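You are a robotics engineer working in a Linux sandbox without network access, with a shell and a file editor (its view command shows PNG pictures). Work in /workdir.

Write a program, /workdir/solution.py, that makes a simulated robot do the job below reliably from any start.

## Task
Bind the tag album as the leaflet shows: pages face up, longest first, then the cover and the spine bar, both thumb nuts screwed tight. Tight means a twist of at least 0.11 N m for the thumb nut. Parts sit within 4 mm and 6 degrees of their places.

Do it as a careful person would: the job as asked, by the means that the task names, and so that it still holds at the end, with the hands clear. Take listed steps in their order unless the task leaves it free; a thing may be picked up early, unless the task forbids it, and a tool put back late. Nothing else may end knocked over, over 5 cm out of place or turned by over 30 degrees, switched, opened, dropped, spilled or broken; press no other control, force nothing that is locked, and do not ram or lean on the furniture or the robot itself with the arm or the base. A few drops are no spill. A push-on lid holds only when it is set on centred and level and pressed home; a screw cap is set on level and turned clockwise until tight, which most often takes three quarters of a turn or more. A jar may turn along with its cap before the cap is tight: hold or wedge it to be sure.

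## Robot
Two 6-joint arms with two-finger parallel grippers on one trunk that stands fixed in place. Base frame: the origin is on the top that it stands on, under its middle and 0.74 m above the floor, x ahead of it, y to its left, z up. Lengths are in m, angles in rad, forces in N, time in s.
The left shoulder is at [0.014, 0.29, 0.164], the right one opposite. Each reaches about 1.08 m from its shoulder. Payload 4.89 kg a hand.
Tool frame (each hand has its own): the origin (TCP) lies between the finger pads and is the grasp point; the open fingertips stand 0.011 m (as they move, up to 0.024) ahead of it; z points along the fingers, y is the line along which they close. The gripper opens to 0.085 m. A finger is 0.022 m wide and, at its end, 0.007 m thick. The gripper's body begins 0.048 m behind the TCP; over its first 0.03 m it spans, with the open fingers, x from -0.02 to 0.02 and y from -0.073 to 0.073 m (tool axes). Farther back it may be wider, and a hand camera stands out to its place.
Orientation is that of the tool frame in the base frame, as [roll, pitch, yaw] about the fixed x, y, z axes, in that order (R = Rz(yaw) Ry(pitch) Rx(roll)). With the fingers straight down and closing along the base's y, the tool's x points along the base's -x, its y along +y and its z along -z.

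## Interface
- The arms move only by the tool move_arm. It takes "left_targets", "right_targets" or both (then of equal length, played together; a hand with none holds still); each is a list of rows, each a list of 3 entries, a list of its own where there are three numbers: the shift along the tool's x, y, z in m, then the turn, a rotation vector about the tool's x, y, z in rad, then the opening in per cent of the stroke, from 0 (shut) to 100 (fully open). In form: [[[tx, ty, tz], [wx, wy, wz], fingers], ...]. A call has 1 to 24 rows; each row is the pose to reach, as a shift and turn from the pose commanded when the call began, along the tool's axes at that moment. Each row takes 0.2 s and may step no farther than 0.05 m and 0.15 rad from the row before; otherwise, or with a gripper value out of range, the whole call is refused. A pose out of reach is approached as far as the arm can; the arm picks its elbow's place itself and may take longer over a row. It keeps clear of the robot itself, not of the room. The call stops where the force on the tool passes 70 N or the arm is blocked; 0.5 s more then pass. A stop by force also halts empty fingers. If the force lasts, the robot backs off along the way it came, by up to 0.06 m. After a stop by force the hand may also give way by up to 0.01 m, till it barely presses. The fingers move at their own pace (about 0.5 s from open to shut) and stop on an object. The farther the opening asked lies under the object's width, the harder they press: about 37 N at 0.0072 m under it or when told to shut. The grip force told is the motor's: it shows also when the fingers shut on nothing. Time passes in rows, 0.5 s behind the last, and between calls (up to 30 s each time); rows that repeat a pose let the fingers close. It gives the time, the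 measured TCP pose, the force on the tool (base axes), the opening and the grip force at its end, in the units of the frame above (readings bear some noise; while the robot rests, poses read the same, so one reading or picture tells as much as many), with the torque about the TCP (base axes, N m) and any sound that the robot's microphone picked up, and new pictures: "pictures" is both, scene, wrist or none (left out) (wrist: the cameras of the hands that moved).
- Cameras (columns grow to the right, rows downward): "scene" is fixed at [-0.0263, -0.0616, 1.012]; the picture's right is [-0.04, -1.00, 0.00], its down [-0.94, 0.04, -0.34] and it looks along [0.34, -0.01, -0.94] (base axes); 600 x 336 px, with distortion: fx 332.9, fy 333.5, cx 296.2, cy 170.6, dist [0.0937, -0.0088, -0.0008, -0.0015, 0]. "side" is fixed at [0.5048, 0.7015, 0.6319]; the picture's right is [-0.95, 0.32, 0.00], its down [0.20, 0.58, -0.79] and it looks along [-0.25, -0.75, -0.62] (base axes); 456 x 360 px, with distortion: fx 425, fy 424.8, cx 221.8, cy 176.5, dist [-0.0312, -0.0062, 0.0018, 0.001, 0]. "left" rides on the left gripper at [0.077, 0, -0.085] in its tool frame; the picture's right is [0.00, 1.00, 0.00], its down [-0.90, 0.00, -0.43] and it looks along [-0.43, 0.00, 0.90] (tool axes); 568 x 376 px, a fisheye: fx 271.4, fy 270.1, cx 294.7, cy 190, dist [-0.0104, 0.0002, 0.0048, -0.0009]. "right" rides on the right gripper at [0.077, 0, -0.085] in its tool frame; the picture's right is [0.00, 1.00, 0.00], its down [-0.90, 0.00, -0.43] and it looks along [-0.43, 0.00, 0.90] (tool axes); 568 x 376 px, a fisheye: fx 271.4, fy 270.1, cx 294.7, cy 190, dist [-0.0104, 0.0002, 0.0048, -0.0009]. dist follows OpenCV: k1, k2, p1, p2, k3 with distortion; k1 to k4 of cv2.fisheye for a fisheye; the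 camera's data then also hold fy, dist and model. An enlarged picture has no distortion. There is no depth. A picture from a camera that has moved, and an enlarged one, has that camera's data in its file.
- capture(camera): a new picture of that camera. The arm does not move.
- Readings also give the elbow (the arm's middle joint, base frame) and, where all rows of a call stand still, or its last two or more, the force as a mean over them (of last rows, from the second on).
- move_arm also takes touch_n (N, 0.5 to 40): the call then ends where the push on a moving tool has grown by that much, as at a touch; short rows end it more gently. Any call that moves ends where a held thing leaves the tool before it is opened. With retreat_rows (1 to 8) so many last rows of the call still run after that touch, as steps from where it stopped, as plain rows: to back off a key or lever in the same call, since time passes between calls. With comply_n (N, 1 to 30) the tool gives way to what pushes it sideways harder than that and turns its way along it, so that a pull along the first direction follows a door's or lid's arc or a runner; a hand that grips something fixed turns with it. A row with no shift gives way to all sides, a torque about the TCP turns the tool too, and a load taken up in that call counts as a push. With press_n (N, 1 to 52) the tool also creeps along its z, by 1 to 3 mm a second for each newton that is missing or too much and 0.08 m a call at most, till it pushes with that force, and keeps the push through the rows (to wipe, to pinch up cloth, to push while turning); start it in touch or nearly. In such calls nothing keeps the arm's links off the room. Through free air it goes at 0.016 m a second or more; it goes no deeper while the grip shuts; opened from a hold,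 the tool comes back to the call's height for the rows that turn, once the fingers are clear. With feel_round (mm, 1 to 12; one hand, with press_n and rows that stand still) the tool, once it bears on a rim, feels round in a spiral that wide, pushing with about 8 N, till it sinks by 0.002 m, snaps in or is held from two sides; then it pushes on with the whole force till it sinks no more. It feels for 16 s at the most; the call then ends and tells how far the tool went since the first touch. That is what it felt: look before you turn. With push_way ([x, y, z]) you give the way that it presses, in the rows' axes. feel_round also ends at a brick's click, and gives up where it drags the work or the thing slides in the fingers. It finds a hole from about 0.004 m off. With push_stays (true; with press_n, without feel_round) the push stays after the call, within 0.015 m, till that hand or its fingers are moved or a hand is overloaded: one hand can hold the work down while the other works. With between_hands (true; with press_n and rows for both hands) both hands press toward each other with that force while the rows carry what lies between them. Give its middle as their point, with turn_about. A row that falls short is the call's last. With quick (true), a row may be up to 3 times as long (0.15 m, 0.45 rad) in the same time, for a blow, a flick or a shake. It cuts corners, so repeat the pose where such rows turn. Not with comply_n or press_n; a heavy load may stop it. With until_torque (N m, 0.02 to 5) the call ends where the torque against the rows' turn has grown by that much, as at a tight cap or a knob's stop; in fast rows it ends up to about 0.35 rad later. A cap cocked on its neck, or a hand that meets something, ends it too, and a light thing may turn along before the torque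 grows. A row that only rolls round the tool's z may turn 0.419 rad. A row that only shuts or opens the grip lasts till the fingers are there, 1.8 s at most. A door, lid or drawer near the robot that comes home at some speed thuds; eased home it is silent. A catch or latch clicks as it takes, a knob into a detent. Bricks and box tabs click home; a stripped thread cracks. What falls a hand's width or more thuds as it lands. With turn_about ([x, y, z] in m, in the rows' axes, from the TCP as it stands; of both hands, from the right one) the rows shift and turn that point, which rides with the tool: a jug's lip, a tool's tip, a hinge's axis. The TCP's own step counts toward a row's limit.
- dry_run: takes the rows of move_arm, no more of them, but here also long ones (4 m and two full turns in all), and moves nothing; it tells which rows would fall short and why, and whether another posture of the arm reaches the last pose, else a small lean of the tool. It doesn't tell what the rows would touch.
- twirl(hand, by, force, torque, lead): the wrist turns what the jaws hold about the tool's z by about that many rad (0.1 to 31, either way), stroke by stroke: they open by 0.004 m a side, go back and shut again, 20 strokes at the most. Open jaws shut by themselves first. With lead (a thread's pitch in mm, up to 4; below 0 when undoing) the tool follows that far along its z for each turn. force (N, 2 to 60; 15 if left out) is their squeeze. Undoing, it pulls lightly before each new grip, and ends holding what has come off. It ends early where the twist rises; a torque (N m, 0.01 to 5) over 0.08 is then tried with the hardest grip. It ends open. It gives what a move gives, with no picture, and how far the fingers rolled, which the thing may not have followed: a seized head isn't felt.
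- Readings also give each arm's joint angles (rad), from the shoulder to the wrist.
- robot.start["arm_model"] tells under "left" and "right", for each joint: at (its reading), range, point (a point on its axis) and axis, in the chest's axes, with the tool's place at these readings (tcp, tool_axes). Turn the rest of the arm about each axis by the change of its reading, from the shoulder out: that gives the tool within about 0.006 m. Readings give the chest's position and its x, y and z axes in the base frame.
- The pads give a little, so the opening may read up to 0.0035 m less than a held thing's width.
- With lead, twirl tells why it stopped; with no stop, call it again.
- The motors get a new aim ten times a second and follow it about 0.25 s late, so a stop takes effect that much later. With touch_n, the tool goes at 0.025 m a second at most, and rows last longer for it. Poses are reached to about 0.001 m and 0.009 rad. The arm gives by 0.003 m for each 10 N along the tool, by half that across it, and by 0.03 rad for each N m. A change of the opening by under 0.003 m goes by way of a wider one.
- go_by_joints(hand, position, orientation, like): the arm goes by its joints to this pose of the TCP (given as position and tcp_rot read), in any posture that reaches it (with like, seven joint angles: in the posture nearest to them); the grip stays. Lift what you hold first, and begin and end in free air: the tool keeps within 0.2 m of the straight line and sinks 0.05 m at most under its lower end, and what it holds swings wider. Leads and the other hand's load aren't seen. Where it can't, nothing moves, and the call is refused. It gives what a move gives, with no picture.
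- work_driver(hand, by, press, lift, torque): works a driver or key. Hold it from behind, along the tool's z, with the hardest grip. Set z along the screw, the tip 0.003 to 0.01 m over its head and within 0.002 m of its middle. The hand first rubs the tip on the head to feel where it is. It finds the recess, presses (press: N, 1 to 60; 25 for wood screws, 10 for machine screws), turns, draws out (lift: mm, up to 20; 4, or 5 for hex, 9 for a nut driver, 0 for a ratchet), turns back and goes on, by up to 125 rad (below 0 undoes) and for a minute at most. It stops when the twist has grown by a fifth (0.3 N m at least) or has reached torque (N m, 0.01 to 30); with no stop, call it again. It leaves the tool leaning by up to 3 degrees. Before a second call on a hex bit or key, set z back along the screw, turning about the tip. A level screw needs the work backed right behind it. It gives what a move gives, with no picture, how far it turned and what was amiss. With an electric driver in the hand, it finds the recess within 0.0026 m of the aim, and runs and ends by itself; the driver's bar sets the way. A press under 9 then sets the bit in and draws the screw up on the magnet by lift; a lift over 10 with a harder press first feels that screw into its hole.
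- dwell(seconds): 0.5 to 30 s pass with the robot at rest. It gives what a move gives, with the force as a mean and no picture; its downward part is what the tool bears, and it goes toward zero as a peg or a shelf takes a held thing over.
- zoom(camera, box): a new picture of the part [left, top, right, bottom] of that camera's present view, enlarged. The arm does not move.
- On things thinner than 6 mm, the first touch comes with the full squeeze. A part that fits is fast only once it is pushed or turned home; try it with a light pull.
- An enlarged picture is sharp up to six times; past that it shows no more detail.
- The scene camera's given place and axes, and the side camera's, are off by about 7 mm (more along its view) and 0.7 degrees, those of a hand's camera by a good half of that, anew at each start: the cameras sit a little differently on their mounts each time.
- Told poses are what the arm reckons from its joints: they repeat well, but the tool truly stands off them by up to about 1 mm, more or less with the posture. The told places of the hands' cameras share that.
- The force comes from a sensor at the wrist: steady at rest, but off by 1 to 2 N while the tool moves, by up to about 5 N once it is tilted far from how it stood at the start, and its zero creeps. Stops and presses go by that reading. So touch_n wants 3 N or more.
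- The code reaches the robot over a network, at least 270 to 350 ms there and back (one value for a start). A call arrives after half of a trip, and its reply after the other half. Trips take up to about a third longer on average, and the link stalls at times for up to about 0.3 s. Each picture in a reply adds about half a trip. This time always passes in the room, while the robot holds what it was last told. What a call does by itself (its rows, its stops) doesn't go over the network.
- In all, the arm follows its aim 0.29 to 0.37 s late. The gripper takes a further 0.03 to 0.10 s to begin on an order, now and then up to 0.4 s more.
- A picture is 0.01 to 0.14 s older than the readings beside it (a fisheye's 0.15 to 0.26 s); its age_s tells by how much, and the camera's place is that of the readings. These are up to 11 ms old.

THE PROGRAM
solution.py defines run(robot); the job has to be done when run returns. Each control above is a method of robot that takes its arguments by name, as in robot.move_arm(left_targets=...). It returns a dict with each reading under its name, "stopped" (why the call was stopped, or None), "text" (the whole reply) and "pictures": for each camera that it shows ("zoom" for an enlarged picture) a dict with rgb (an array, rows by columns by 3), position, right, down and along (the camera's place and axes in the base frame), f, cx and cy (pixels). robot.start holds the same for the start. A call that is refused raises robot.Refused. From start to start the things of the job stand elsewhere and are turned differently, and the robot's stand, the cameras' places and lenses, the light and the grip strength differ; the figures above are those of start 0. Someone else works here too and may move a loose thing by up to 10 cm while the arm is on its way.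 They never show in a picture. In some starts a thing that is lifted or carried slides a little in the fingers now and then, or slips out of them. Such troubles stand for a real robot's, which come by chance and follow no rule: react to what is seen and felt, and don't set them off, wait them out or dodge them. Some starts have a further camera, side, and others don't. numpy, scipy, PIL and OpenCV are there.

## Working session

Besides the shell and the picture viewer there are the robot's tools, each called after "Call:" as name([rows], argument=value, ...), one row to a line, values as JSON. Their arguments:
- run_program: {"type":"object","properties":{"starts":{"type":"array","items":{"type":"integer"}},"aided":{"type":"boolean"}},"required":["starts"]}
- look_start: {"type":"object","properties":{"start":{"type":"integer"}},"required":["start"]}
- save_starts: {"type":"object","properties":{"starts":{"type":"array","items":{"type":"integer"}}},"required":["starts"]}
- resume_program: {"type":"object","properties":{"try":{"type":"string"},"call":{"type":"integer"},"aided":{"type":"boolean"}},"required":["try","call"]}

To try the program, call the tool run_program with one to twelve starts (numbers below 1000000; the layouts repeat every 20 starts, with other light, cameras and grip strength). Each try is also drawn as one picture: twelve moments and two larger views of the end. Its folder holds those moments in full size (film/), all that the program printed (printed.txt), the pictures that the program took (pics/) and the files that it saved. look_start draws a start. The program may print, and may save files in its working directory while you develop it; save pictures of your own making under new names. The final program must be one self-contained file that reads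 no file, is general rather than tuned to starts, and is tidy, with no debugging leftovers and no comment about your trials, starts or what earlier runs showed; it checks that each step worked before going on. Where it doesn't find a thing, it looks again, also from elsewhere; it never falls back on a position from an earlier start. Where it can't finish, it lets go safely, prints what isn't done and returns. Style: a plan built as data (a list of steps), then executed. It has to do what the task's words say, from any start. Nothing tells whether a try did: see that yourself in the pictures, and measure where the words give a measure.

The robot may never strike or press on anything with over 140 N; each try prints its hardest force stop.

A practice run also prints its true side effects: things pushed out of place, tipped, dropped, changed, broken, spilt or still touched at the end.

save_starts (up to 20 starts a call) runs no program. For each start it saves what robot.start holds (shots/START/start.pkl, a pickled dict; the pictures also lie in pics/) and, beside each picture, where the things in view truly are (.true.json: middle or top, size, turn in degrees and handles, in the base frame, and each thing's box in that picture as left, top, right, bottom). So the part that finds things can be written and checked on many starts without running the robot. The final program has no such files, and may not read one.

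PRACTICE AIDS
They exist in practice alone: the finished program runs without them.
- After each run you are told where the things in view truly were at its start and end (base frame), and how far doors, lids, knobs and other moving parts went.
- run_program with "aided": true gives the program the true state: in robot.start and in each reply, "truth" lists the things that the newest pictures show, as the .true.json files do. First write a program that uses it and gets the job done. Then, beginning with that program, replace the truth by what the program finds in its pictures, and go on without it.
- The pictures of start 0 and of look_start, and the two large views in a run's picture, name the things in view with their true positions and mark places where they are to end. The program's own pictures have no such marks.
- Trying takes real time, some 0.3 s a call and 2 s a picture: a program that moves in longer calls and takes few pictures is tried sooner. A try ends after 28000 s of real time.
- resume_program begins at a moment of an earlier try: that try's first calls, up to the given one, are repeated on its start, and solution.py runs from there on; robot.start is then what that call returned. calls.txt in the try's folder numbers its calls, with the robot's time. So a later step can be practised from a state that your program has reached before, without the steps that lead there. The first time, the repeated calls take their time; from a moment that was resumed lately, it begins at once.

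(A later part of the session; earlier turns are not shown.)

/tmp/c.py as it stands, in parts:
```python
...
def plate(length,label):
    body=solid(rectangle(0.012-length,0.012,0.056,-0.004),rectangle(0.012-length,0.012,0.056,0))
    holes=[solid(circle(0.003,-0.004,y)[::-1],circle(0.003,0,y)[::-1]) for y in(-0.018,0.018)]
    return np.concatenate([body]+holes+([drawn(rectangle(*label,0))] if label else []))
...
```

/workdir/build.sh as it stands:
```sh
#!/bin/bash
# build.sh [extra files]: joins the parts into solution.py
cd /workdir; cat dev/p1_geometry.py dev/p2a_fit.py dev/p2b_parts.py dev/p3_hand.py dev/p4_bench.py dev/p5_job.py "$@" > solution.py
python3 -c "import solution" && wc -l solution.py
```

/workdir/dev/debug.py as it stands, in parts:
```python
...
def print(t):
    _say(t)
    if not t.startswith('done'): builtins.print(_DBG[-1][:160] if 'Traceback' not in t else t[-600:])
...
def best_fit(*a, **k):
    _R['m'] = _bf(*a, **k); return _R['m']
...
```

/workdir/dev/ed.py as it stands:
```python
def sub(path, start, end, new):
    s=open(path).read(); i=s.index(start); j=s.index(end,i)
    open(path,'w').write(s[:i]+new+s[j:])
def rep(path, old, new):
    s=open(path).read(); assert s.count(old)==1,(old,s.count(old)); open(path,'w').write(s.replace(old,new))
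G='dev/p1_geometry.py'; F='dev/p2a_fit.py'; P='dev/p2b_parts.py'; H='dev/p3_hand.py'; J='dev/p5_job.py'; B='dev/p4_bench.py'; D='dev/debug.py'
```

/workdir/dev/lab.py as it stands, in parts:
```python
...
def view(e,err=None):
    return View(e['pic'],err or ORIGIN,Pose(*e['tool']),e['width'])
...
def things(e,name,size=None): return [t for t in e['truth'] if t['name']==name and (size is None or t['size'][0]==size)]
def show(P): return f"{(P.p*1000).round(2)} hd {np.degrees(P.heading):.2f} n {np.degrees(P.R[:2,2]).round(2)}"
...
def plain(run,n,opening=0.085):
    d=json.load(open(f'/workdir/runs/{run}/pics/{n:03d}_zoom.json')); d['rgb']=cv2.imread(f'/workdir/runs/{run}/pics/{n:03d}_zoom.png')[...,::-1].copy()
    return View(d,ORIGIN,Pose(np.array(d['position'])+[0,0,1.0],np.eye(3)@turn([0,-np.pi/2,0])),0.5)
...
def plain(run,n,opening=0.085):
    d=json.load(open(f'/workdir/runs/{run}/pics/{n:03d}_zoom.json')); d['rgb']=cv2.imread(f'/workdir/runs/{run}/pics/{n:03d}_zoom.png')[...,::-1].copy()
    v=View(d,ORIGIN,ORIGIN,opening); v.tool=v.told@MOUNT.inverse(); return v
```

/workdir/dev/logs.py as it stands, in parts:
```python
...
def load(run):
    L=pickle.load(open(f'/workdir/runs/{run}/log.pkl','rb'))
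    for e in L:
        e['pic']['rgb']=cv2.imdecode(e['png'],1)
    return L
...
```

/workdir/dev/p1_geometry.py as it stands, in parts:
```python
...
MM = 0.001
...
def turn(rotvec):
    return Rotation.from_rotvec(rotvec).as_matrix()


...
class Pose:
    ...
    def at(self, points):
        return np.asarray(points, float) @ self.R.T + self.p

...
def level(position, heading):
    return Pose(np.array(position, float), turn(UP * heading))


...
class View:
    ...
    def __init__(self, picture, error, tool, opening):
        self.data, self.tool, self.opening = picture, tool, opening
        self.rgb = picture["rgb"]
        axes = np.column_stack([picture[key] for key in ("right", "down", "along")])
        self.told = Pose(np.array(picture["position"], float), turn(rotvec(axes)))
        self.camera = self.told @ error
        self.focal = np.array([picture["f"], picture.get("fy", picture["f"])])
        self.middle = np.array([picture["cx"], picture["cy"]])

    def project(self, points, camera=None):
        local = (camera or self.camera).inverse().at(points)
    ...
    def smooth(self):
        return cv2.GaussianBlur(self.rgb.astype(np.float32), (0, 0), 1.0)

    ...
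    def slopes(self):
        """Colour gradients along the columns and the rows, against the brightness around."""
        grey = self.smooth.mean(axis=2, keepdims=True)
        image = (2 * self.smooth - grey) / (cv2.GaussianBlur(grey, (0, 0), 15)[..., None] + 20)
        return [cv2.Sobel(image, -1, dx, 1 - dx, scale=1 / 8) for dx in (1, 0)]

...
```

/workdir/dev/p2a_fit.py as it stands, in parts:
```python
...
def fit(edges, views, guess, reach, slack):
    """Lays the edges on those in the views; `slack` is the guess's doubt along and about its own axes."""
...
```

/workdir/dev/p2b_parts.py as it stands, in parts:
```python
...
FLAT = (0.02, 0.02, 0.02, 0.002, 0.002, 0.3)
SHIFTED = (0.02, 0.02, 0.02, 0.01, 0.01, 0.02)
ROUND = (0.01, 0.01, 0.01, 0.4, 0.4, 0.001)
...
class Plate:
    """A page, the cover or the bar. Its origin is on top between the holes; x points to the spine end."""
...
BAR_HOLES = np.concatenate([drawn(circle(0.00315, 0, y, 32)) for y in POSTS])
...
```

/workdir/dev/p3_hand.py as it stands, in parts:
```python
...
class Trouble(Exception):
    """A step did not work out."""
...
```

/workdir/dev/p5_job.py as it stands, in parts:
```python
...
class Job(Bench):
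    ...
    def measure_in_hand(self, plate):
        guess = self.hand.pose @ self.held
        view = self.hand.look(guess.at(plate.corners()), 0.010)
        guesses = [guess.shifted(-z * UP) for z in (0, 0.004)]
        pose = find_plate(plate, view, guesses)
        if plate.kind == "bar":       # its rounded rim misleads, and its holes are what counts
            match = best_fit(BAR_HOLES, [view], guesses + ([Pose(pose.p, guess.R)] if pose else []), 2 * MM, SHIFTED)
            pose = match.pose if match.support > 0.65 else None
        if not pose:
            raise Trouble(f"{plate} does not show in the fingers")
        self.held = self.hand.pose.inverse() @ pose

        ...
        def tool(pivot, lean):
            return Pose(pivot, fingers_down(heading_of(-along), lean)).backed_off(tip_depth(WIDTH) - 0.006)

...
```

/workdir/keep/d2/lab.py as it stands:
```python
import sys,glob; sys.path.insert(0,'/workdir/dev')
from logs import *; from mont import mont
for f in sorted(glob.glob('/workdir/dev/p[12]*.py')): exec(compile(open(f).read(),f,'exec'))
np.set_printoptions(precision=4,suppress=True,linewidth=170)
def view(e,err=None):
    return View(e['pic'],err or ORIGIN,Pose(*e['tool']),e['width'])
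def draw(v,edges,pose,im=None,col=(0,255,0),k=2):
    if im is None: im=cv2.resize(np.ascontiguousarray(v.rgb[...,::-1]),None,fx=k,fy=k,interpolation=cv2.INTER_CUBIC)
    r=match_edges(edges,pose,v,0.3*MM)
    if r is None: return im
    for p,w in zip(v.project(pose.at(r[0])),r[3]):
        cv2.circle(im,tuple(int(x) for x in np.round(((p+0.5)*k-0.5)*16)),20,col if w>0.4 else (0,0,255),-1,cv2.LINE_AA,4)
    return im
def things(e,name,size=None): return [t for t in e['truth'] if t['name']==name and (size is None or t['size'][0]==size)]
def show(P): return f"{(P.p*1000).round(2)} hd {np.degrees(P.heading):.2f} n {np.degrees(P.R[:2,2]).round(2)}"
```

View /tmp/m.png

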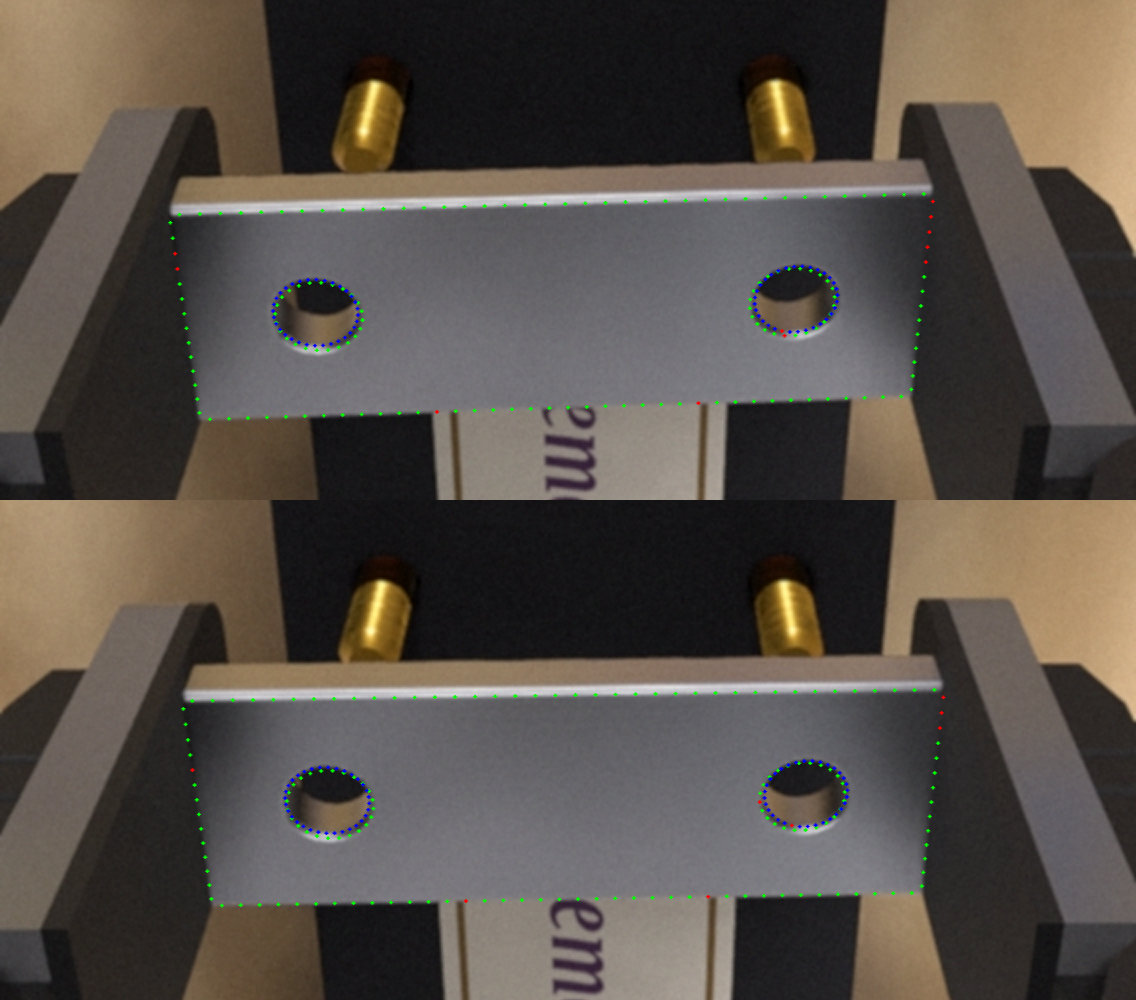

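```bash
cd /workdir && python3 - <<'E'
exec(open('dev/ed.py').read())
rep(G,'''        self.middle = np.array([picture["cx"], picture["cy"]])
''','''        self.middle = np.array([picture["cx"], picture["cy"]])
        self.blur = max(1.0, self.focal[0] / 900)     # much enlarged pictures bear more smoothing of their grain
''')
rep(G,'(0, 0), 1.0)','(0, 0), self.blur)')
rep(G,'scale=1 / 8','scale=self.blur / 8')
rep(P,'SHIFTED = (0.02, 0.02, 0.02, 0.01, 0.01, 0.02)','GRIPPED = (0.02, 0.02, 0.02, 0.035, 0.01, 0.007)')
sub(J,'        if plate.kind == "bar":       # its rounded','        if not pose:\n            raise Trouble(f"{plate} does not show in the fingers")','''        if plate.kind == "bar":       # its rounded rim misleads, and its holes are what counts
            guesses = [guess @ level(MM * np.array(shift), 0) for shift in product((-3, 0, 3), (-1, 1), (-4, -2, 0, 2))]
            guesses += [Pose(pose.p, guess.R)] if pose else []
            match = best_fit(BAR_HOLES, [view], guesses, 2 * MM, GRIPPED, tries=len(guesses))
            pose = match.pose if match.support > 0.7 else None
''')
E
cat > /tmp/t12.py <<'E'
exec(open('dev/lab.py').read())
import os
bar=Plate("bar", 0.0197, lip=0.00985)
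def go(v,g):
    gs=[g @ level(MM * np.array(shift), 0) for shift in product((-3, 0, 3), (-1, 1), (-4, -2, 0, 2))]
    ms=[fit(BAR_HOLES,[v],x,2*MM,GRIPPED) for x in gs]
    h=max(ms,key=lambda m:m.score)
    o=max([m.support for m in ms if m.pose and np.linalg.norm(m.pose.p-h.pose.p)>0.001],default=0)
    return h,f'{show(h.pose)} {h.support:.2f} other {o:.2f} n {sum(m.support>h.support-0.03 for m in ms)}'
for run in sorted(os.listdir('runs')):
    if run[:3] not in ('016','022'): continue
    L=pickle.load(open(f'runs/{run}/log.pkl','rb'))
    for e in L:
        if 'measure_in_hand' in e['tag'] and e['pic']['f']>750:
            e['pic']['rgb']=cv2.imdecode(e['png'],1); v=view(e,Pose(*e['err']))
            g=v.tool@Pose(np.array([0,0,0.009]),turn([np.pi,0,0]))
            h,s=go(v,g); t=things(e,'spine bar')[0]
            print(run,e['tag'][:3],s,'err',((h.pose.at(bar.centre)-t['centre'])*1000).round(1),t['yaw'],t['tilt'])
for n in (249,272):
    v=plain('024_start21',n,0.075)
    print(go(v,v.tool@Pose(np.array([0,0,0.009]),turn([np.pi,0,0])))[1])
E
python3 /tmp/t12.py; ./build.sh dev/debug.py; awk 'length>120{print FILENAME": "FNR": "length}' dev/p*.py
```

```text
016_start10 47  [325.42 170.5   69.67] hd 90.12 n [-1.84  0.09] 0.89 other 0.50 n 15 err [ 0.5  0.5 -0.3] -90.0 2
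016_start17 48  [324.94  70.17  70.42] hd 89.34 n [0.35 0.27] 0.89 other 0.31 n 16 err [-0.1  0.2  1.4] 90.0 1
016_start6 59  [325.17 166.32  69.93] hd 90.23 n [ 1.84 -0.24] 0.91 other 0.30 n 14 err [-0.9 -0.7 -1.1] -90.0 2
016_start6 62  [325.41 166.73  69.71] hd 89.40 n [ 1.14 -0.15] 0.91 other 0.59 n 15 err [-0.6 -1.3 -0.3] -91.0 2
016_start6 65  [324.67 165.78  67.06] hd 90.05 n [ 0.87 -0.36] 0.92 other 0.33 n 16 err [-0.4 -1.2 -0.9] -90.0 2
022_start0 50  [274.37 119.67  69.4 ] hd 89.85 n [-0.44 -0.11] 0.92 other 0.30 n 17 err [ 0.4  0.7 -0.6] -90.0 1
022_start12 47  [327.65 169.98  69.18] hd 89.66 n [ 0.2  -0.23] 0.89 other 0.32 n 16 err [ 1.6 -0.  -0.8] -90.0 1
022_start15 48  [272.74 168.31  69.45] hd 90.61 n [-2.02  0.2 ] 0.92 other 0.33 n 14 err [-0.2  1.3 -0.5] -90.0 2
022_start5 47  [325.08 169.73  70.94] hd 90.36 n [-0.94 -0.24] 0.87 other 0.62 n 16 err [0.1 0.7 0.9] -90.0 2
022_start6 47  [325.   165.98  70.23] hd 89.67 n [ 0.96 -0.26] 0.91 other 0.37 n 14 err [-0.  -1.  -0.8] -90.0 2
022_start7 47  [326.81 170.38  69.74] hd 89.57 n [-0.38 -0.36] 0.91 other 0.34 n 16 err [ 0.8  0.4 -0.3] -90.0 1
022_start9 49  [274.9  118.11  66.51] hd 90.73 n [ 0.4  -0.07] 0.91 other 0.31 n 16 err [-0.1  0.1 -0.5] -89.0 1
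[319.27 167.03  71.58] hd 90.38 n [2.28 0.19] 0.87 other 0.54 n 3
[319.53 167.09  70.98] hd 90.39 n [ 1.34 -0.13] 0.88 other 0.65 n 2
1730 solution.py
```

Call:
run_program(starts=[34,42,45,47,49,52,55,56,57,60,63,66], aided=true)

```text
start 34: the program ran to its end; ended at 895 s after 393 calls; force stops 0; side effects: none; picture: runs/025_start34/film.png
truly, at the start (base frame, m): album page middle [0.255, -0.12, 0.019], turned -90.0 degrees; album page middle [0.355, 0.31, 0.019], turned -90.0 degrees; album page middle [0.455, -0.12, 0.019], turned -90.0 degrees; album page middle [0.255, 0.31, 0.019], turned -90.0 degrees; album page middle [0.355, -0.12, 0.019], turned -90.0 degrees; album page middle [0.455, 0.31, 0.019], turned -90.0 degrees; album cover middle [0.44, 0.095, 0.019], turned -90.0 degrees; spine bar middle [0.245, 0.145, 0.019], turned 0.0 degrees; thumb nut middle [0.208, 0.131, 0.015], turned -175.0 degrees; thumb nut middle [0.223, -0.014, 0.015], turned -153.0 degrees; tag album leaflet middle [0.62, 0.095, 0.133], turned -90.0 degrees; green paper pad middle [0.635, -0.25, 0.008], turned -90.0 degrees; white paper pad middle [0.635, 0.44, 0.015], turned -91.0 degrees; orange paper pad middle [0.635, -0.42, 0.013], turned -89.0 degrees; tag album board middle [0.355, 0.095, 0.009], turned -90.0 degrees; album back middle [0.325, 0.095, 0.031], turned -90.0 degrees
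truly, at the end (base frame, m): album page middle [0.326, 0.101, 0.016], turned -90.0 degrees; album page middle [0.327, 0.105, 0.02], turned -89.0 degrees; album page middle [0.327, 0.111, 0.024], turned -90.0 degrees; album page middle [0.327, 0.116, 0.028], turned -89.0 degrees; album page middle [0.327, 0.121, 0.032], turned -89.0 degrees; album page middle [0.327, 0.126, 0.036], turned -89.0 degrees; album cover middle [0.327, 0.131, 0.04], turned -89.0 degrees; spine bar middle [0.326, 0.168, 0.044], turned -90.0 degrees; thumb nut middle [0.308, 0.169, 0.053], turned -177.0 degrees; thumb nut middle [0.344, 0.168, 0.053], turned -178.0 degrees; green paper pad middle [0.635, -0.25, 0.008], turned -90.0 degrees; tag album board middle [0.355, 0.095, 0.009], turned -90.0 degrees; album back middle [0.325, 0.096, 0.031], turned -90.0 degrees; tag album leaflet middle [0.62, 0.095, 0.133], turned -90.0 degrees; orange paper pad middle [0.635, -0.42, 0.013], turned -89.0 degrees
[623s #309] trouble (screw the second nut tight): the fingers have not caught the part
last: [895s #393] done: take the hand away

start 42: the program ran to its end; ended at 860 s after 372 calls; force stops 0; side effects: none; picture: runs/025_start42/film.png
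truly, at the start (base frame, m): album page middle [0.255, -0.17, 0.019], turned -90.0 degrees; album page middle [0.355, 0.26, 0.019], turned -90.0 degrees; album page middle [0.455, -0.17, 0.019], turned -90.0 degrees; album page middle [0.255, 0.26, 0.019], turned -90.0 degrees; album page middle [0.355, -0.17, 0.019], turned -90.0 degrees; album page middle [0.455, 0.26, 0.019], turned -90.0 degrees; album cover middle [0.44, 0.045, 0.019], turned -90.0 degrees; spine bar middle [0.245, 0.095, 0.019], turned 0.0 degrees; thumb nut middle [0.263, -0.052, 0.015], turned 60.0 degrees; thumb nut middle [0.23, 0.148, 0.015], turned 175.0 degrees; tag album leaflet middle [0.62, 0.045, 0.133], turned -90.0 degrees; orange paper pad middle [0.635, -0.47, 0.013], turned -89.0 degrees; green paper pad middle [0.635, -0.3, 0.008], turned -89.0 degrees; tag album board middle [0.355, 0.045, 0.009], turned -90.0 degrees; white paper pad middle [0.635, 0.39, 0.015], turned -91.0 degrees; album back middle [0.325, 0.045, 0.031], turned -90.0 degrees
truly, at the end (base frame, m): album page middle [0.326, 0.05, 0.016], turned -89.0 degrees; album page middle [0.326, 0.056, 0.02], turned -90.0 degrees; album page middle [0.327, 0.06, 0.024], turned -89.0 degrees; album page middle [0.327, 0.065, 0.028], turned -89.0 degrees; album page middle [0.326, 0.07, 0.032], turned -89.0 degrees; album page middle [0.327, 0.075, 0.036], turned -89.0 degrees; album cover middle [0.327, 0.08, 0.04], turned -89.0 degrees; spine bar middle [0.326, 0.118, 0.044], turned -89.0 degrees; thumb nut middle [0.344, 0.118, 0.053], turned 35.0 degrees; thumb nut middle [0.308, 0.118, 0.053], turned 136.0 degrees; tag album board middle [0.355, 0.045, 0.009], turned -90.0 degrees; album back middle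 [0.325, 0.045, 0.031], turned -90.0 degrees; green paper pad middle [0.635, -0.3, 0.008], turned -89.0 degrees; tag album leaflet middle [0.62, 0.045, 0.133], turned -90.0 degrees
last: [860s #372] done: take the hand away

start 45: the program ran to its end; ended at 869 s after 376 calls; force stops 0; side effects: none; picture: runs/025_start45/film.png
truly, at the start (base frame, m): album page middle [0.255, -0.12, 0.019], turned -90.0 degrees; album page middle [0.355, 0.31, 0.019], turned -90.0 degrees; album page middle [0.455, -0.12, 0.019], turned -90.0 degrees; album page middle [0.255, 0.31, 0.019], turned -90.0 degrees; album page middle [0.355, -0.12, 0.019], turned -90.0 degrees; album page middle [0.455, 0.31, 0.019], turned -90.0 degrees; album cover middle [0.44, 0.095, 0.019], turned -90.0 degrees; spine bar middle [0.245, 0.145, 0.019], turned 0.0 degrees; thumb nut middle [0.171, -0.082, 0.007], turned 146.0 degrees; thumb nut middle [0.388, 0.004, 0.015], turned 62.0 degrees; tag album leaflet middle [0.62, 0.095, 0.133], turned -90.0 degrees; green paper pad middle [0.635, -0.25, 0.008], turned -89.0 degrees; orange paper pad middle [0.635, -0.42, 0.013], turned -89.0 degrees; tag album board middle [0.355, 0.095, 0.009], turned -90.0 degrees; album back middle [0.325, 0.095, 0.031], turned -90.0 degrees; white paper pad middle [0.635, 0.44, 0.015], turned -91.0 degrees
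truly, at the end (base frame, m): album page middle [0.325, 0.1, 0.016], turned -91.0 degrees; album page middle [0.326, 0.105, 0.02], turned -90.0 degrees; album page middle [0.326, 0.111, 0.024], turned -90.0 degrees; album page middle [0.326, 0.115, 0.028], turned -90.0 degrees; album page middle [0.326, 0.121, 0.032], turned -90.0 degrees; album page middle [0.325, 0.125, 0.036], turned -90.0 degrees; album cover middle [0.326, 0.13, 0.04], turned -90.0 degrees; spine bar middle [0.325, 0.168, 0.044], turned -90.0 degrees; thumb nut middle [0.307, 0.168, 0.053], turned 155.0 degrees; thumb nut middle [0.343, 0.168, 0.053], turned 101.0 degrees; green paper pad middle [0.635, -0.25, 0.008], turned -89.0 degrees; tag album board middle [0.355, 0.095, 0.009], turned -90.0 degrees; album back middle [0.325, 0.095, 0.031], turned -90.0 degrees; tag album leaflet middle [0.62, 0.095, 0.133], turned -90.0 degrees; orange paper pad middle [0.635, -0.42, 0.013], turned -89.0 degrees
last: [868s #376] done: take the hand away

start 47: the program ran to its end; ended at 912 s after 409 calls; force stops 0; side effects: none; picture: runs/025_start47/film.png
truly, at the start (base frame, m): album page middle [0.255, -0.12, 0.019], turned -90.0 degrees; album page middle [0.355, 0.31, 0.019], turned -90.0 degrees; album page middle [0.455, -0.12, 0.019], turned -90.0 degrees; album page middle [0.255, 0.31, 0.019], turned -90.0 degrees; album page middle [0.355, -0.12, 0.019], turned -90.0 degrees; album page middle [0.455, 0.31, 0.019], turned -90.0 degrees; album cover middle [0.44, 0.095, 0.019], turned -90.0 degrees; spine bar middle [0.245, 0.145, 0.019], turned 0.0 degrees; thumb nut middle [0.165, -0.098, 0.007], turned -172.0 degrees; thumb nut middle [0.368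, -0.018, 0.015], turned 0.0 degrees; tag album leaflet middle [0.62, 0.095, 0.133], turned -90.0 degrees; green paper pad middle [0.635, -0.25, 0.008], turned -90.0 degrees; orange paper pad middle [0.635, -0.42, 0.013], turned -89.0 degrees; tag album board middle [0.355, 0.095, 0.009], turned -90.0 degrees; album back middle [0.325, 0.095, 0.031], turned -90.0 degrees; white paper pad middle [0.635, 0.44, 0.015], turned -91.0 degrees
truly, at the end (base frame, m): album page middle [0.325, 0.101, 0.016], turned -90.0 degrees; album page middle [0.325, 0.105, 0.02], turned -90.0 degrees; album page middle [0.325, 0.111, 0.024], turned -90.0 degrees; album page middle [0.324, 0.115, 0.028], turned -90.0 degrees; album page middle [0.324, 0.121, 0.032], turned -91.0 degrees; album page middle [0.324, 0.126, 0.036], turned -91.0 degrees; album cover middle [0.324, 0.131, 0.04], turned -91.0 degrees; spine bar middle [0.325, 0.169, 0.044], turned -91.0 degrees; thumb nut middle [0.307, 0.169, 0.053], turned 136.0 degrees; thumb nut middle [0.343, 0.168, 0.053], turned -30.0 degrees; green paper pad middle [0.635, -0.25, 0.008], turned -90.0 degrees; tag album board middle [0.355, 0.095, 0.009], turned -90.0 degrees; album back middle [0.325, 0.096, 0.031], turned -90.0 degrees; tag album leaflet middle [0.62, 0.095, 0.133], turned -90.0 degrees; orange paper pad middle [0.635, -0.42, 0.013], turned -89.0 degrees
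last: [912s #409] done: take the hand away

start 49: the program ran to its end; ended at 969 s after 416 calls; force stops 0; side effects: none; picture: runs/025_start49/film.png
truly, at the start (base frame, m): album page middle [0.205, -0.17, 0.019], turned -90.0 degrees; album page middle [0.305, 0.26, 0.019], turned -90.0 degrees; album page middle [0.405, -0.17, 0.019], turned -90.0 degrees; album page middle [0.205, 0.26, 0.019], turned -90.0 degrees; album page middle [0.305, -0.17, 0.019], turned -90.0 degrees; album page middle [0.405, 0.26, 0.019], turned -90.0 degrees; album cover middle [0.39, 0.045, 0.019], turned -90.0 degrees; spine bar middle [0.195, 0.095, 0.019], turned 0.0 degrees; thumb nut middle [0.248, 0.166, 0.015], turned -37.0 degrees; thumb nut middle [0.089, 0.009, 0.007], turned -154.0 degrees; tag album leaflet middle [0.572, 0.029, 0.133], turned -90.0 degrees; green paper pad middle [0.585, -0.3, 0.008], turned -90.0 degrees; orange paper pad middle [0.585, -0.47, 0.013], turned -89.0 degrees; white paper pad middle [0.585, 0.39, 0.015], turned -91.0 degrees; tag album board middle [0.305, 0.045, 0.009], turned -90.0 degrees; album back middle [0.275, 0.045, 0.031], turned -90.0 degrees
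truly, at the end (base frame, m): album page middle [0.276, 0.051, 0.016], turned -90.0 degrees; album page middle [0.276, 0.056, 0.02], turned -90.0 degrees; album page middle [0.276, 0.061, 0.024], turned -90.0 degrees; album page middle [0.276, 0.066, 0.028], turned -89.0 degrees; album page middle [0.276, 0.071, 0.032], turned -89.0 degrees; album page middle [0.277, 0.076, 0.036], turned -89.0 degrees; album cover middle [0.276, 0.081, 0.04], turned -89.0 degrees; spine bar middle [0.276, 0.119, 0.044], turned -89.0 degrees; thumb nut middle [0.294, 0.119, 0.053], turned -85.0 degrees; thumb nut middle [0.258, 0.119, 0.053], turned -76.0 degrees; tag album leaflet middle [0.572, 0.029, 0.133], turned -90.0 degrees; green paper pad middle [0.585, -0.3, 0.008], turned -90.0 degrees; tag album board middle [0.305, 0.045, 0.009], turned -90.0 degrees; album back middle [0.276, 0.046, 0.031], turned -90.0 degrees; orange paper pad middle [0.585, -0.47, 0.013], turned -89.0 degrees
last: [969s #416] done: take the hand away

start 52: the program ran to its end; ended at 787 s after 352 calls; force stops 0; side effects: none; picture: runs/025_start52/film.png
truly, at the start (base frame, m): album page middle [0.255, -0.12, 0.019], turned -90.0 degrees; album page middle [0.355, 0.31, 0.019], turned -90.0 degrees; album page middle [0.455, -0.12, 0.019], turned -90.0 degrees; album page middle [0.255, 0.31, 0.019], turned -90.0 degrees; album page middle [0.355, -0.12, 0.019], turned -90.0 degrees; album page middle [0.455, 0.31, 0.019], turned -90.0 degrees; album cover middle [0.44, 0.095, 0.019], turned -90.0 degrees; spine bar middle [0.245, 0.145, 0.019], turned 0.0 degrees; thumb nut middle [0.186, -0.164, 0.007], turned -58.0 degrees; thumb nut middle [0.157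, 0.118, 0.007], turned -158.0 degrees; tag album leaflet middle [0.62, 0.095, 0.133], turned -90.0 degrees; tag album board middle [0.355, 0.095, 0.009], turned -90.0 degrees; album back middle [0.325, 0.095, 0.031], turned -90.0 degrees; orange paper pad middle [0.635, -0.42, 0.013], turned -89.0 degrees; green paper pad middle [0.635, -0.25, 0.008], turned -89.0 degrees; white paper pad middle [0.635, 0.44, 0.015], turned -91.0 degrees
truly, at the end (base frame, m): album page middle [0.325, 0.099, 0.016], turned -90.0 degrees; album page middle [0.326, 0.104, 0.02], turned -90.0 degrees; album page middle [0.325, 0.11, 0.024], turned -90.0 degrees; album page middle [0.325, 0.114, 0.028], turned -90.0 degrees; album page middle [0.325, 0.12, 0.032], turned -90.0 degrees; album page middle [0.325, 0.124, 0.036], turned -90.0 degrees; album cover middle [0.326, 0.13, 0.04], turned -90.0 degrees; spine bar middle [0.326, 0.168, 0.044], turned -90.0 degrees; thumb nut middle [0.343, 0.167, 0.053], turned -52.0 degrees; thumb nut middle [0.307, 0.168, 0.053], turned 165.0 degrees; green paper pad middle [0.635, -0.25, 0.008], turned -89.0 degrees; tag album board middle [0.355, 0.095, 0.009], turned -90.0 degrees; album back middle [0.325, 0.094, 0.031], turned -90.0 degrees; tag album leaflet middle [0.62, 0.095, 0.133], turned -90.0 degrees; orange paper pad middle [0.635, -0.42, 0.013], turned -89.0 degrees
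last: [787s #352] done: take the hand away

start 55: the program ran to its end; ended at 1147 s after 546 calls; force stops 0; side effects: none; picture: runs/025_start55/film.png
truly, at the start (base frame, m): album page middle [0.205, -0.12, 0.019], turned -90.0 degrees; album page middle [0.305, 0.31, 0.019], turned -90.0 degrees; album page middle [0.405, -0.12, 0.019], turned -90.0 degrees; album page middle [0.205, 0.31, 0.019], turned -90.0 degrees; album page middle [0.305, -0.12, 0.019], turned -90.0 degrees; album page middle [0.405, 0.31, 0.019], turned -90.0 degrees; album cover middle [0.39, 0.095, 0.019], turned -90.0 degrees; spine bar middle [0.195, 0.145, 0.019], turned 0.0 degrees; thumb nut middle [0.131, 0.177, 0.009], turned -131.0 degrees; thumb nut middle [0.095, 0.105, 0.007], turned 31.0 degrees; green paper pad middle [0.585, -0.25, 0.008], turned -90.0 degrees; tag album leaflet middle [0.57, 0.095, 0.133], turned -90.0 degrees; orange paper pad middle [0.585, -0.42, 0.013], turned -89.0 degrees; tag album board middle [0.305, 0.095, 0.009], turned -90.0 degrees; album back middle [0.275, 0.095, 0.031], turned -90.0 degrees; white paper pad middle [0.585, 0.44, 0.015], turned -91.0 degrees
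truly, at the end (base frame, m): album page middle [0.275, 0.1, 0.016], turned -90.0 degrees; album page middle [0.275, 0.105, 0.02], turned -90.0 degrees; album page middle [0.275, 0.11, 0.024], turned -90.0 degrees; album page middle [0.275, 0.114, 0.028], turned -90.0 degrees; album page middle [0.275, 0.12, 0.032], turned -90.0 degrees; album page middle [0.275, 0.124, 0.036], turned -90.0 degrees; album cover middle [0.276, 0.13, 0.04], turned -90.0 degrees; spine bar middle [0.275, 0.167, 0.044], turned -89.0 degrees; thumb nut middle [0.293, 0.167, 0.053], turned 36.0 degrees; thumb nut middle [0.257, 0.167, 0.053], turned -8.0 degrees; green paper pad middle [0.585, -0.25, 0.008], turned -90.0 degrees; tag album leaflet middle [0.57, 0.095, 0.133], turned -90.0 degrees; orange paper pad middle [0.585, -0.42, 0.013], turned -89.0 degrees; tag album board middle [0.305, 0.095, 0.009], turned -90.0 degrees; album back middle [0.275, 0.094, 0.031], turned -90.0 degrees
[88s #62] trouble (find the parts): not all parts are to be found
[141s #95] trouble (find the parts): not all parts are to be found
[197s #128] trouble (find the parts): not all parts are to be found
last: [1147s #546] done: take the hand away

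start 56: the program ran to its end; ended at 1079 s after 501 calls; force stops 0; side effects: none; picture: runs/025_start56/film.png
truly, at the start (base frame, m): album page middle [0.255, -0.12, 0.019], turned -90.0 degrees; album page middle [0.355, 0.31, 0.019], turned -90.0 degrees; album page middle [0.455, -0.12, 0.019], turned -90.0 degrees; album page middle [0.255, 0.31, 0.019], turned -90.0 degrees; album page middle [0.355, -0.12, 0.019], turned -90.0 degrees; album page middle [0.455, 0.31, 0.019], turned -90.0 degrees; album cover middle [0.44, 0.095, 0.019], turned -90.0 degrees; spine bar middle [0.245, 0.145, 0.019], turned 0.0 degrees; thumb nut middle [0.377, -0.215, 0.015], turned 97.0 degrees; thumb nut middle [0.199, 0.327, 0.015], turned 152.0 degrees; tag album leaflet middle [0.62, 0.095, 0.133], turned -90.0 degrees; green paper pad middle [0.635, -0.25, 0.008], turned -89.0 degrees; orange paper pad middle [0.635, -0.42, 0.013], turned -89.0 degrees; tag album board middle [0.355, 0.095, 0.009], turned -90.0 degrees; album back middle [0.325, 0.095, 0.031], turned -90.0 degrees; white paper pad middle [0.635, 0.44, 0.015], turned -91.0 degrees
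truly, at the end (base frame, m): album page middle [0.325, 0.101, 0.016], turned -90.0 degrees; album page middle [0.325, 0.105, 0.02], turned -91.0 degrees; album page middle [0.324, 0.11, 0.024], turned -91.0 degrees; album page middle [0.324, 0.116, 0.028], turned -91.0 degrees; album page middle [0.324, 0.121, 0.032], turned -91.0 degrees; album page middle [0.324, 0.126, 0.036], turned -91.0 degrees; album cover middle [0.324, 0.131, 0.04], turned -91.0 degrees; spine bar middle [0.325, 0.169, 0.044], turned -91.0 degrees; thumb nut middle [0.343, 0.169, 0.053], turned 116.0 degrees; thumb nut middle [0.307, 0.169, 0.053], turned 76.0 degrees; green paper pad middle [0.635, -0.25, 0.008], turned -89.0 degrees; tag album board middle [0.355, 0.095, 0.009], turned -90.0 degrees; album back middle [0.325, 0.096, 0.031], turned -90.0 degrees; tag album leaflet middle [0.62, 0.095, 0.133], turned -90.0 degrees; orange paper pad middle [0.635, -0.42, 0.013], turned -89.0 degrees
[378s #246] trouble (put the spine bar on): the bar does not go over the posts
[466s #297] trouble (put the spine bar on): the bar does not go over the posts
[547s #343] trouble (screw the first nut tight): the nut is no longer where it was
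last: [1079s #501] done: take the hand away

start 57: the program ran to its end; ended at 980 s after 437 calls; force stops 0; side effects: none; picture: runs/025_start57/film.png
truly, at the start (base frame, m): album page middle [0.255, -0.22, 0.019], turned -90.0 degrees; album page middle [0.355, 0.21, 0.019], turned -90.0 degrees; album page middle [0.455, -0.22, 0.019], turned -90.0 degrees; album page middle [0.255, 0.21, 0.019], turned -90.0 degrees; album page middle [0.355, -0.22, 0.019], turned -90.0 degrees; album page middle [0.455, 0.21, 0.019], turned -90.0 degrees; album cover middle [0.44, -0.005, 0.019], turned -90.0 degrees; spine bar middle [0.245, 0.045, 0.019], turned 0.0 degrees; thumb nut middle [0.096, -0.005, 0.007], turned -20.0 degrees; thumb nut middle [0.087, 0.062, 0.007], turned -108.0 degrees; tag album leaflet middle [0.62, -0.005, 0.133], turned -90.0 degrees; tag album board middle [0.355, -0.005, 0.009], turned -90.0 degrees; album back middle [0.325, -0.005, 0.031], turned -90.0 degrees; orange paper pad middle [0.635, -0.52, 0.013], turned -89.0 degrees; green paper pad middle [0.635, -0.35, 0.008], turned -89.0 degrees
truly, at the end (base frame, m): album page middle [0.325, 0.001, 0.016], turned -90.0 degrees; album page middle [0.326, 0.006, 0.02], turned -90.0 degrees; album page middle [0.326, 0.011, 0.024], turned -90.0 degrees; album page middle [0.325, 0.016, 0.028], turned -90.0 degrees; album page middle [0.326, 0.021, 0.032], turned -90.0 degrees; album page middle [0.326, 0.026, 0.036], turned -90.0 degrees; album cover middle [0.326, 0.031, 0.04], turned -90.0 degrees; spine bar middle [0.326, 0.069, 0.044], turned 90.0 degrees; thumb nut middle [0.344, 0.069, 0.053], turned -135.0 degrees; thumb nut middle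 [0.308, 0.069, 0.053], turned 164.0 degrees; tag album board middle [0.355, -0.005, 0.009], turned -90.0 degrees; album back middle [0.325, -0.004, 0.031], turned -90.0 degrees; tag album leaflet middle [0.62, -0.005, 0.133], turned -90.0 degrees; green paper pad middle [0.635, -0.35, 0.008], turned -89.0 degrees
last: [980s #437] done: take the hand away

start 60: the program ran to its end; ended at 1001 s after 427 calls; force stops 0; side effects: none; picture: runs/025_start60/film.png
truly, at the start (base frame, m): album page middle [0.205, -0.17, 0.019], turned -90.0 degrees; album page middle [0.305, 0.26, 0.019], turned -90.0 degrees; album page middle [0.405, -0.17, 0.019], turned -90.0 degrees; album page middle [0.205, 0.26, 0.019], turned -90.0 degrees; album page middle [0.305, -0.17, 0.019], turned -90.0 degrees; album page middle [0.405, 0.26, 0.019], turned -90.0 degrees; album cover middle [0.39, 0.045, 0.019], turned -90.0 degrees; spine bar middle [0.195, 0.095, 0.019], turned 0.0 degrees; thumb nut middle [0.057, 0.08, 0.007], turned 95.0 degrees; thumb nut middle [0.221, -0.05, 0.015], turned 7.0 degrees; tag album leaflet middle [0.57, 0.045, 0.133], turned -90.0 degrees; green paper pad middle [0.585, -0.3, 0.008], turned -90.0 degrees; orange paper pad middle [0.585, -0.47, 0.013], turned -89.0 degrees; tag album board middle [0.305, 0.045, 0.009], turned -90.0 degrees; album back middle [0.275, 0.045, 0.031], turned -90.0 degrees; white paper pad middle [0.585, 0.39, 0.015], turned -91.0 degrees
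truly, at the end (base frame, m): album page middle [0.275, 0.049, 0.016], turned -90.0 degrees; album page middle [0.275, 0.054, 0.02], turned -90.0 degrees; album page middle [0.275, 0.059, 0.024], turned -90.0 degrees; album page middle [0.274, 0.064, 0.028], turned -91.0 degrees; album page middle [0.274, 0.069, 0.032], turned -91.0 degrees; album page middle [0.274, 0.074, 0.036], turned -91.0 degrees; album cover middle [0.274, 0.08, 0.04], turned -90.0 degrees; spine bar middle [0.275, 0.118, 0.044], turned -90.0 degrees; thumb nut middle [0.257, 0.117, 0.053], turned -54.0 degrees; thumb nut middle [0.293, 0.117, 0.053], turned -4.0 degrees; green paper pad middle [0.585, -0.3, 0.008], turned -90.0 degrees; tag album leaflet middle [0.57, 0.045, 0.133], turned -90.0 degrees; tag album board middle [0.305, 0.045, 0.009], turned -90.0 degrees; album back middle [0.275, 0.044, 0.031], turned -90.0 degrees; orange paper pad middle [0.585, -0.47, 0.013], turned -89.0 degrees
last: [1001s #427] done: take the hand away

start 63: the program ran to its end; ended at 854 s after 388 calls; force stops 0; side effects: none; picture: runs/025_start63/film.png
truly, at the start (base frame, m): album page middle [0.255, -0.12, 0.019], turned -90.0 degrees; album page middle [0.355, 0.31, 0.019], turned -90.0 degrees; album page middle [0.455, -0.12, 0.019], turned -90.0 degrees; album page middle [0.255, 0.31, 0.019], turned -90.0 degrees; album page middle [0.355, -0.12, 0.019], turned -90.0 degrees; album page middle [0.455, 0.31, 0.019], turned -90.0 degrees; album cover middle [0.44, 0.095, 0.019], turned -90.0 degrees; spine bar middle [0.245, 0.145, 0.019], turned 0.0 degrees; thumb nut middle [0.382, 0.074, 0.015], turned -52.0 degrees; thumb nut middle [0.166,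 0.039, 0.007], turned 175.0 degrees; green paper pad middle [0.635, -0.25, 0.008], turned -90.0 degrees; tag album leaflet middle [0.62, 0.095, 0.133], turned -90.0 degrees; orange paper pad middle [0.635, -0.42, 0.013], turned -89.0 degrees; white paper pad middle [0.635, 0.44, 0.015], turned -91.0 degrees; tag album board middle [0.355, 0.095, 0.009], turned -90.0 degrees; album back middle [0.325, 0.095, 0.031], turned -90.0 degrees
truly, at the end (base frame, m): album page middle [0.326, 0.101, 0.016], turned -90.0 degrees; album page middle [0.326, 0.106, 0.02], turned -90.0 degrees; album page middle [0.326, 0.111, 0.024], turned -90.0 degrees; album page middle [0.326, 0.116, 0.028], turned -90.0 degrees; album page middle [0.325, 0.121, 0.032], turned -90.0 degrees; album page middle [0.325, 0.126, 0.036], turned -90.0 degrees; album cover middle [0.325, 0.131, 0.04], turned -90.0 degrees; spine bar middle [0.325, 0.169, 0.044], turned -90.0 degrees; thumb nut middle [0.308, 0.169, 0.053], turned -125.0 degrees; thumb nut middle [0.344, 0.169, 0.053], turned 132.0 degrees; green paper pad middle [0.635, -0.25, 0.008], turned -90.0 degrees; tag album board middle [0.355, 0.095, 0.009], turned -90.0 degrees; album back middle [0.325, 0.096, 0.031], turned -90.0 degrees; tag album leaflet middle [0.62, 0.095, 0.133], turned -90.0 degrees; orange paper pad middle [0.635, -0.42, 0.013], turned -89.0 degrees
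last: [854s #388] done: take the hand away

start 66: the program ran to its end; ended at 851 s after 365 calls; force stops 0; side effects: none; picture: runs/025_start66/film.png
truly, at the start (base frame, m): album page middle [0.255, -0.12, 0.019], turned -90.0 degrees; album page middle [0.355, 0.31, 0.019], turned -90.0 degrees; album page middle [0.455, -0.12, 0.019], turned -90.0 degrees; album page middle [0.255, 0.31, 0.019], turned -90.0 degrees; album page middle [0.355, -0.12, 0.019], turned -90.0 degrees; album page middle [0.455, 0.31, 0.019], turned -90.0 degrees; album cover middle [0.44, 0.095, 0.019], turned -90.0 degrees; spine bar middle [0.245, 0.145, 0.019], turned 0.0 degrees; thumb nut middle [0.156, 0.169, 0.007], turned -85.0 degrees; thumb nut middle [0.185, -0.011, 0.01], turned -40.0 degrees; tag album leaflet middle [0.62, 0.095, 0.133], turned -90.0 degrees; orange paper pad middle [0.635, -0.42, 0.013], turned -89.0 degrees; green paper pad middle [0.635, -0.25, 0.008], turned -89.0 degrees; tag album board middle [0.355, 0.095, 0.009], turned -90.0 degrees; album back middle [0.325, 0.095, 0.031], turned -90.0 degrees; white paper pad middle [0.635, 0.44, 0.015], turned -91.0 degrees
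truly, at the end (base frame, m): album page middle [0.325, 0.101, 0.016], turned -90.0 degrees; album page middle [0.325, 0.105, 0.02], turned -90.0 degrees; album page middle [0.326, 0.11, 0.024], turned -90.0 degrees; album page middle [0.326, 0.116, 0.028], turned -90.0 degrees; album page middle [0.326, 0.121, 0.032], turned -90.0 degrees; album page middle [0.326, 0.126, 0.036], turned -90.0 degrees; album cover middle [0.326, 0.13, 0.04], turned -90.0 degrees; spine bar middle [0.325, 0.168, 0.044], turned -90.0 degrees; thumb nut middle [0.307, 0.169, 0.053], turned -133.0 degrees; thumb nut middle [0.343, 0.169, 0.053], turned 32.0 degrees; green paper pad middle [0.635, -0.25, 0.008], turned -89.0 degrees; tag album board middle [0.355, 0.095, 0.009], turned -90.0 degrees; album back middle [0.325, 0.096, 0.031], turned -90.0 degrees; tag album leaflet middle [0.62, 0.095, 0.133], turned -90.0 degrees; orange paper pad middle [0.635, -0.42, 0.013], turned -89.0 degrees
last: [851s #365] done: take the hand away
```

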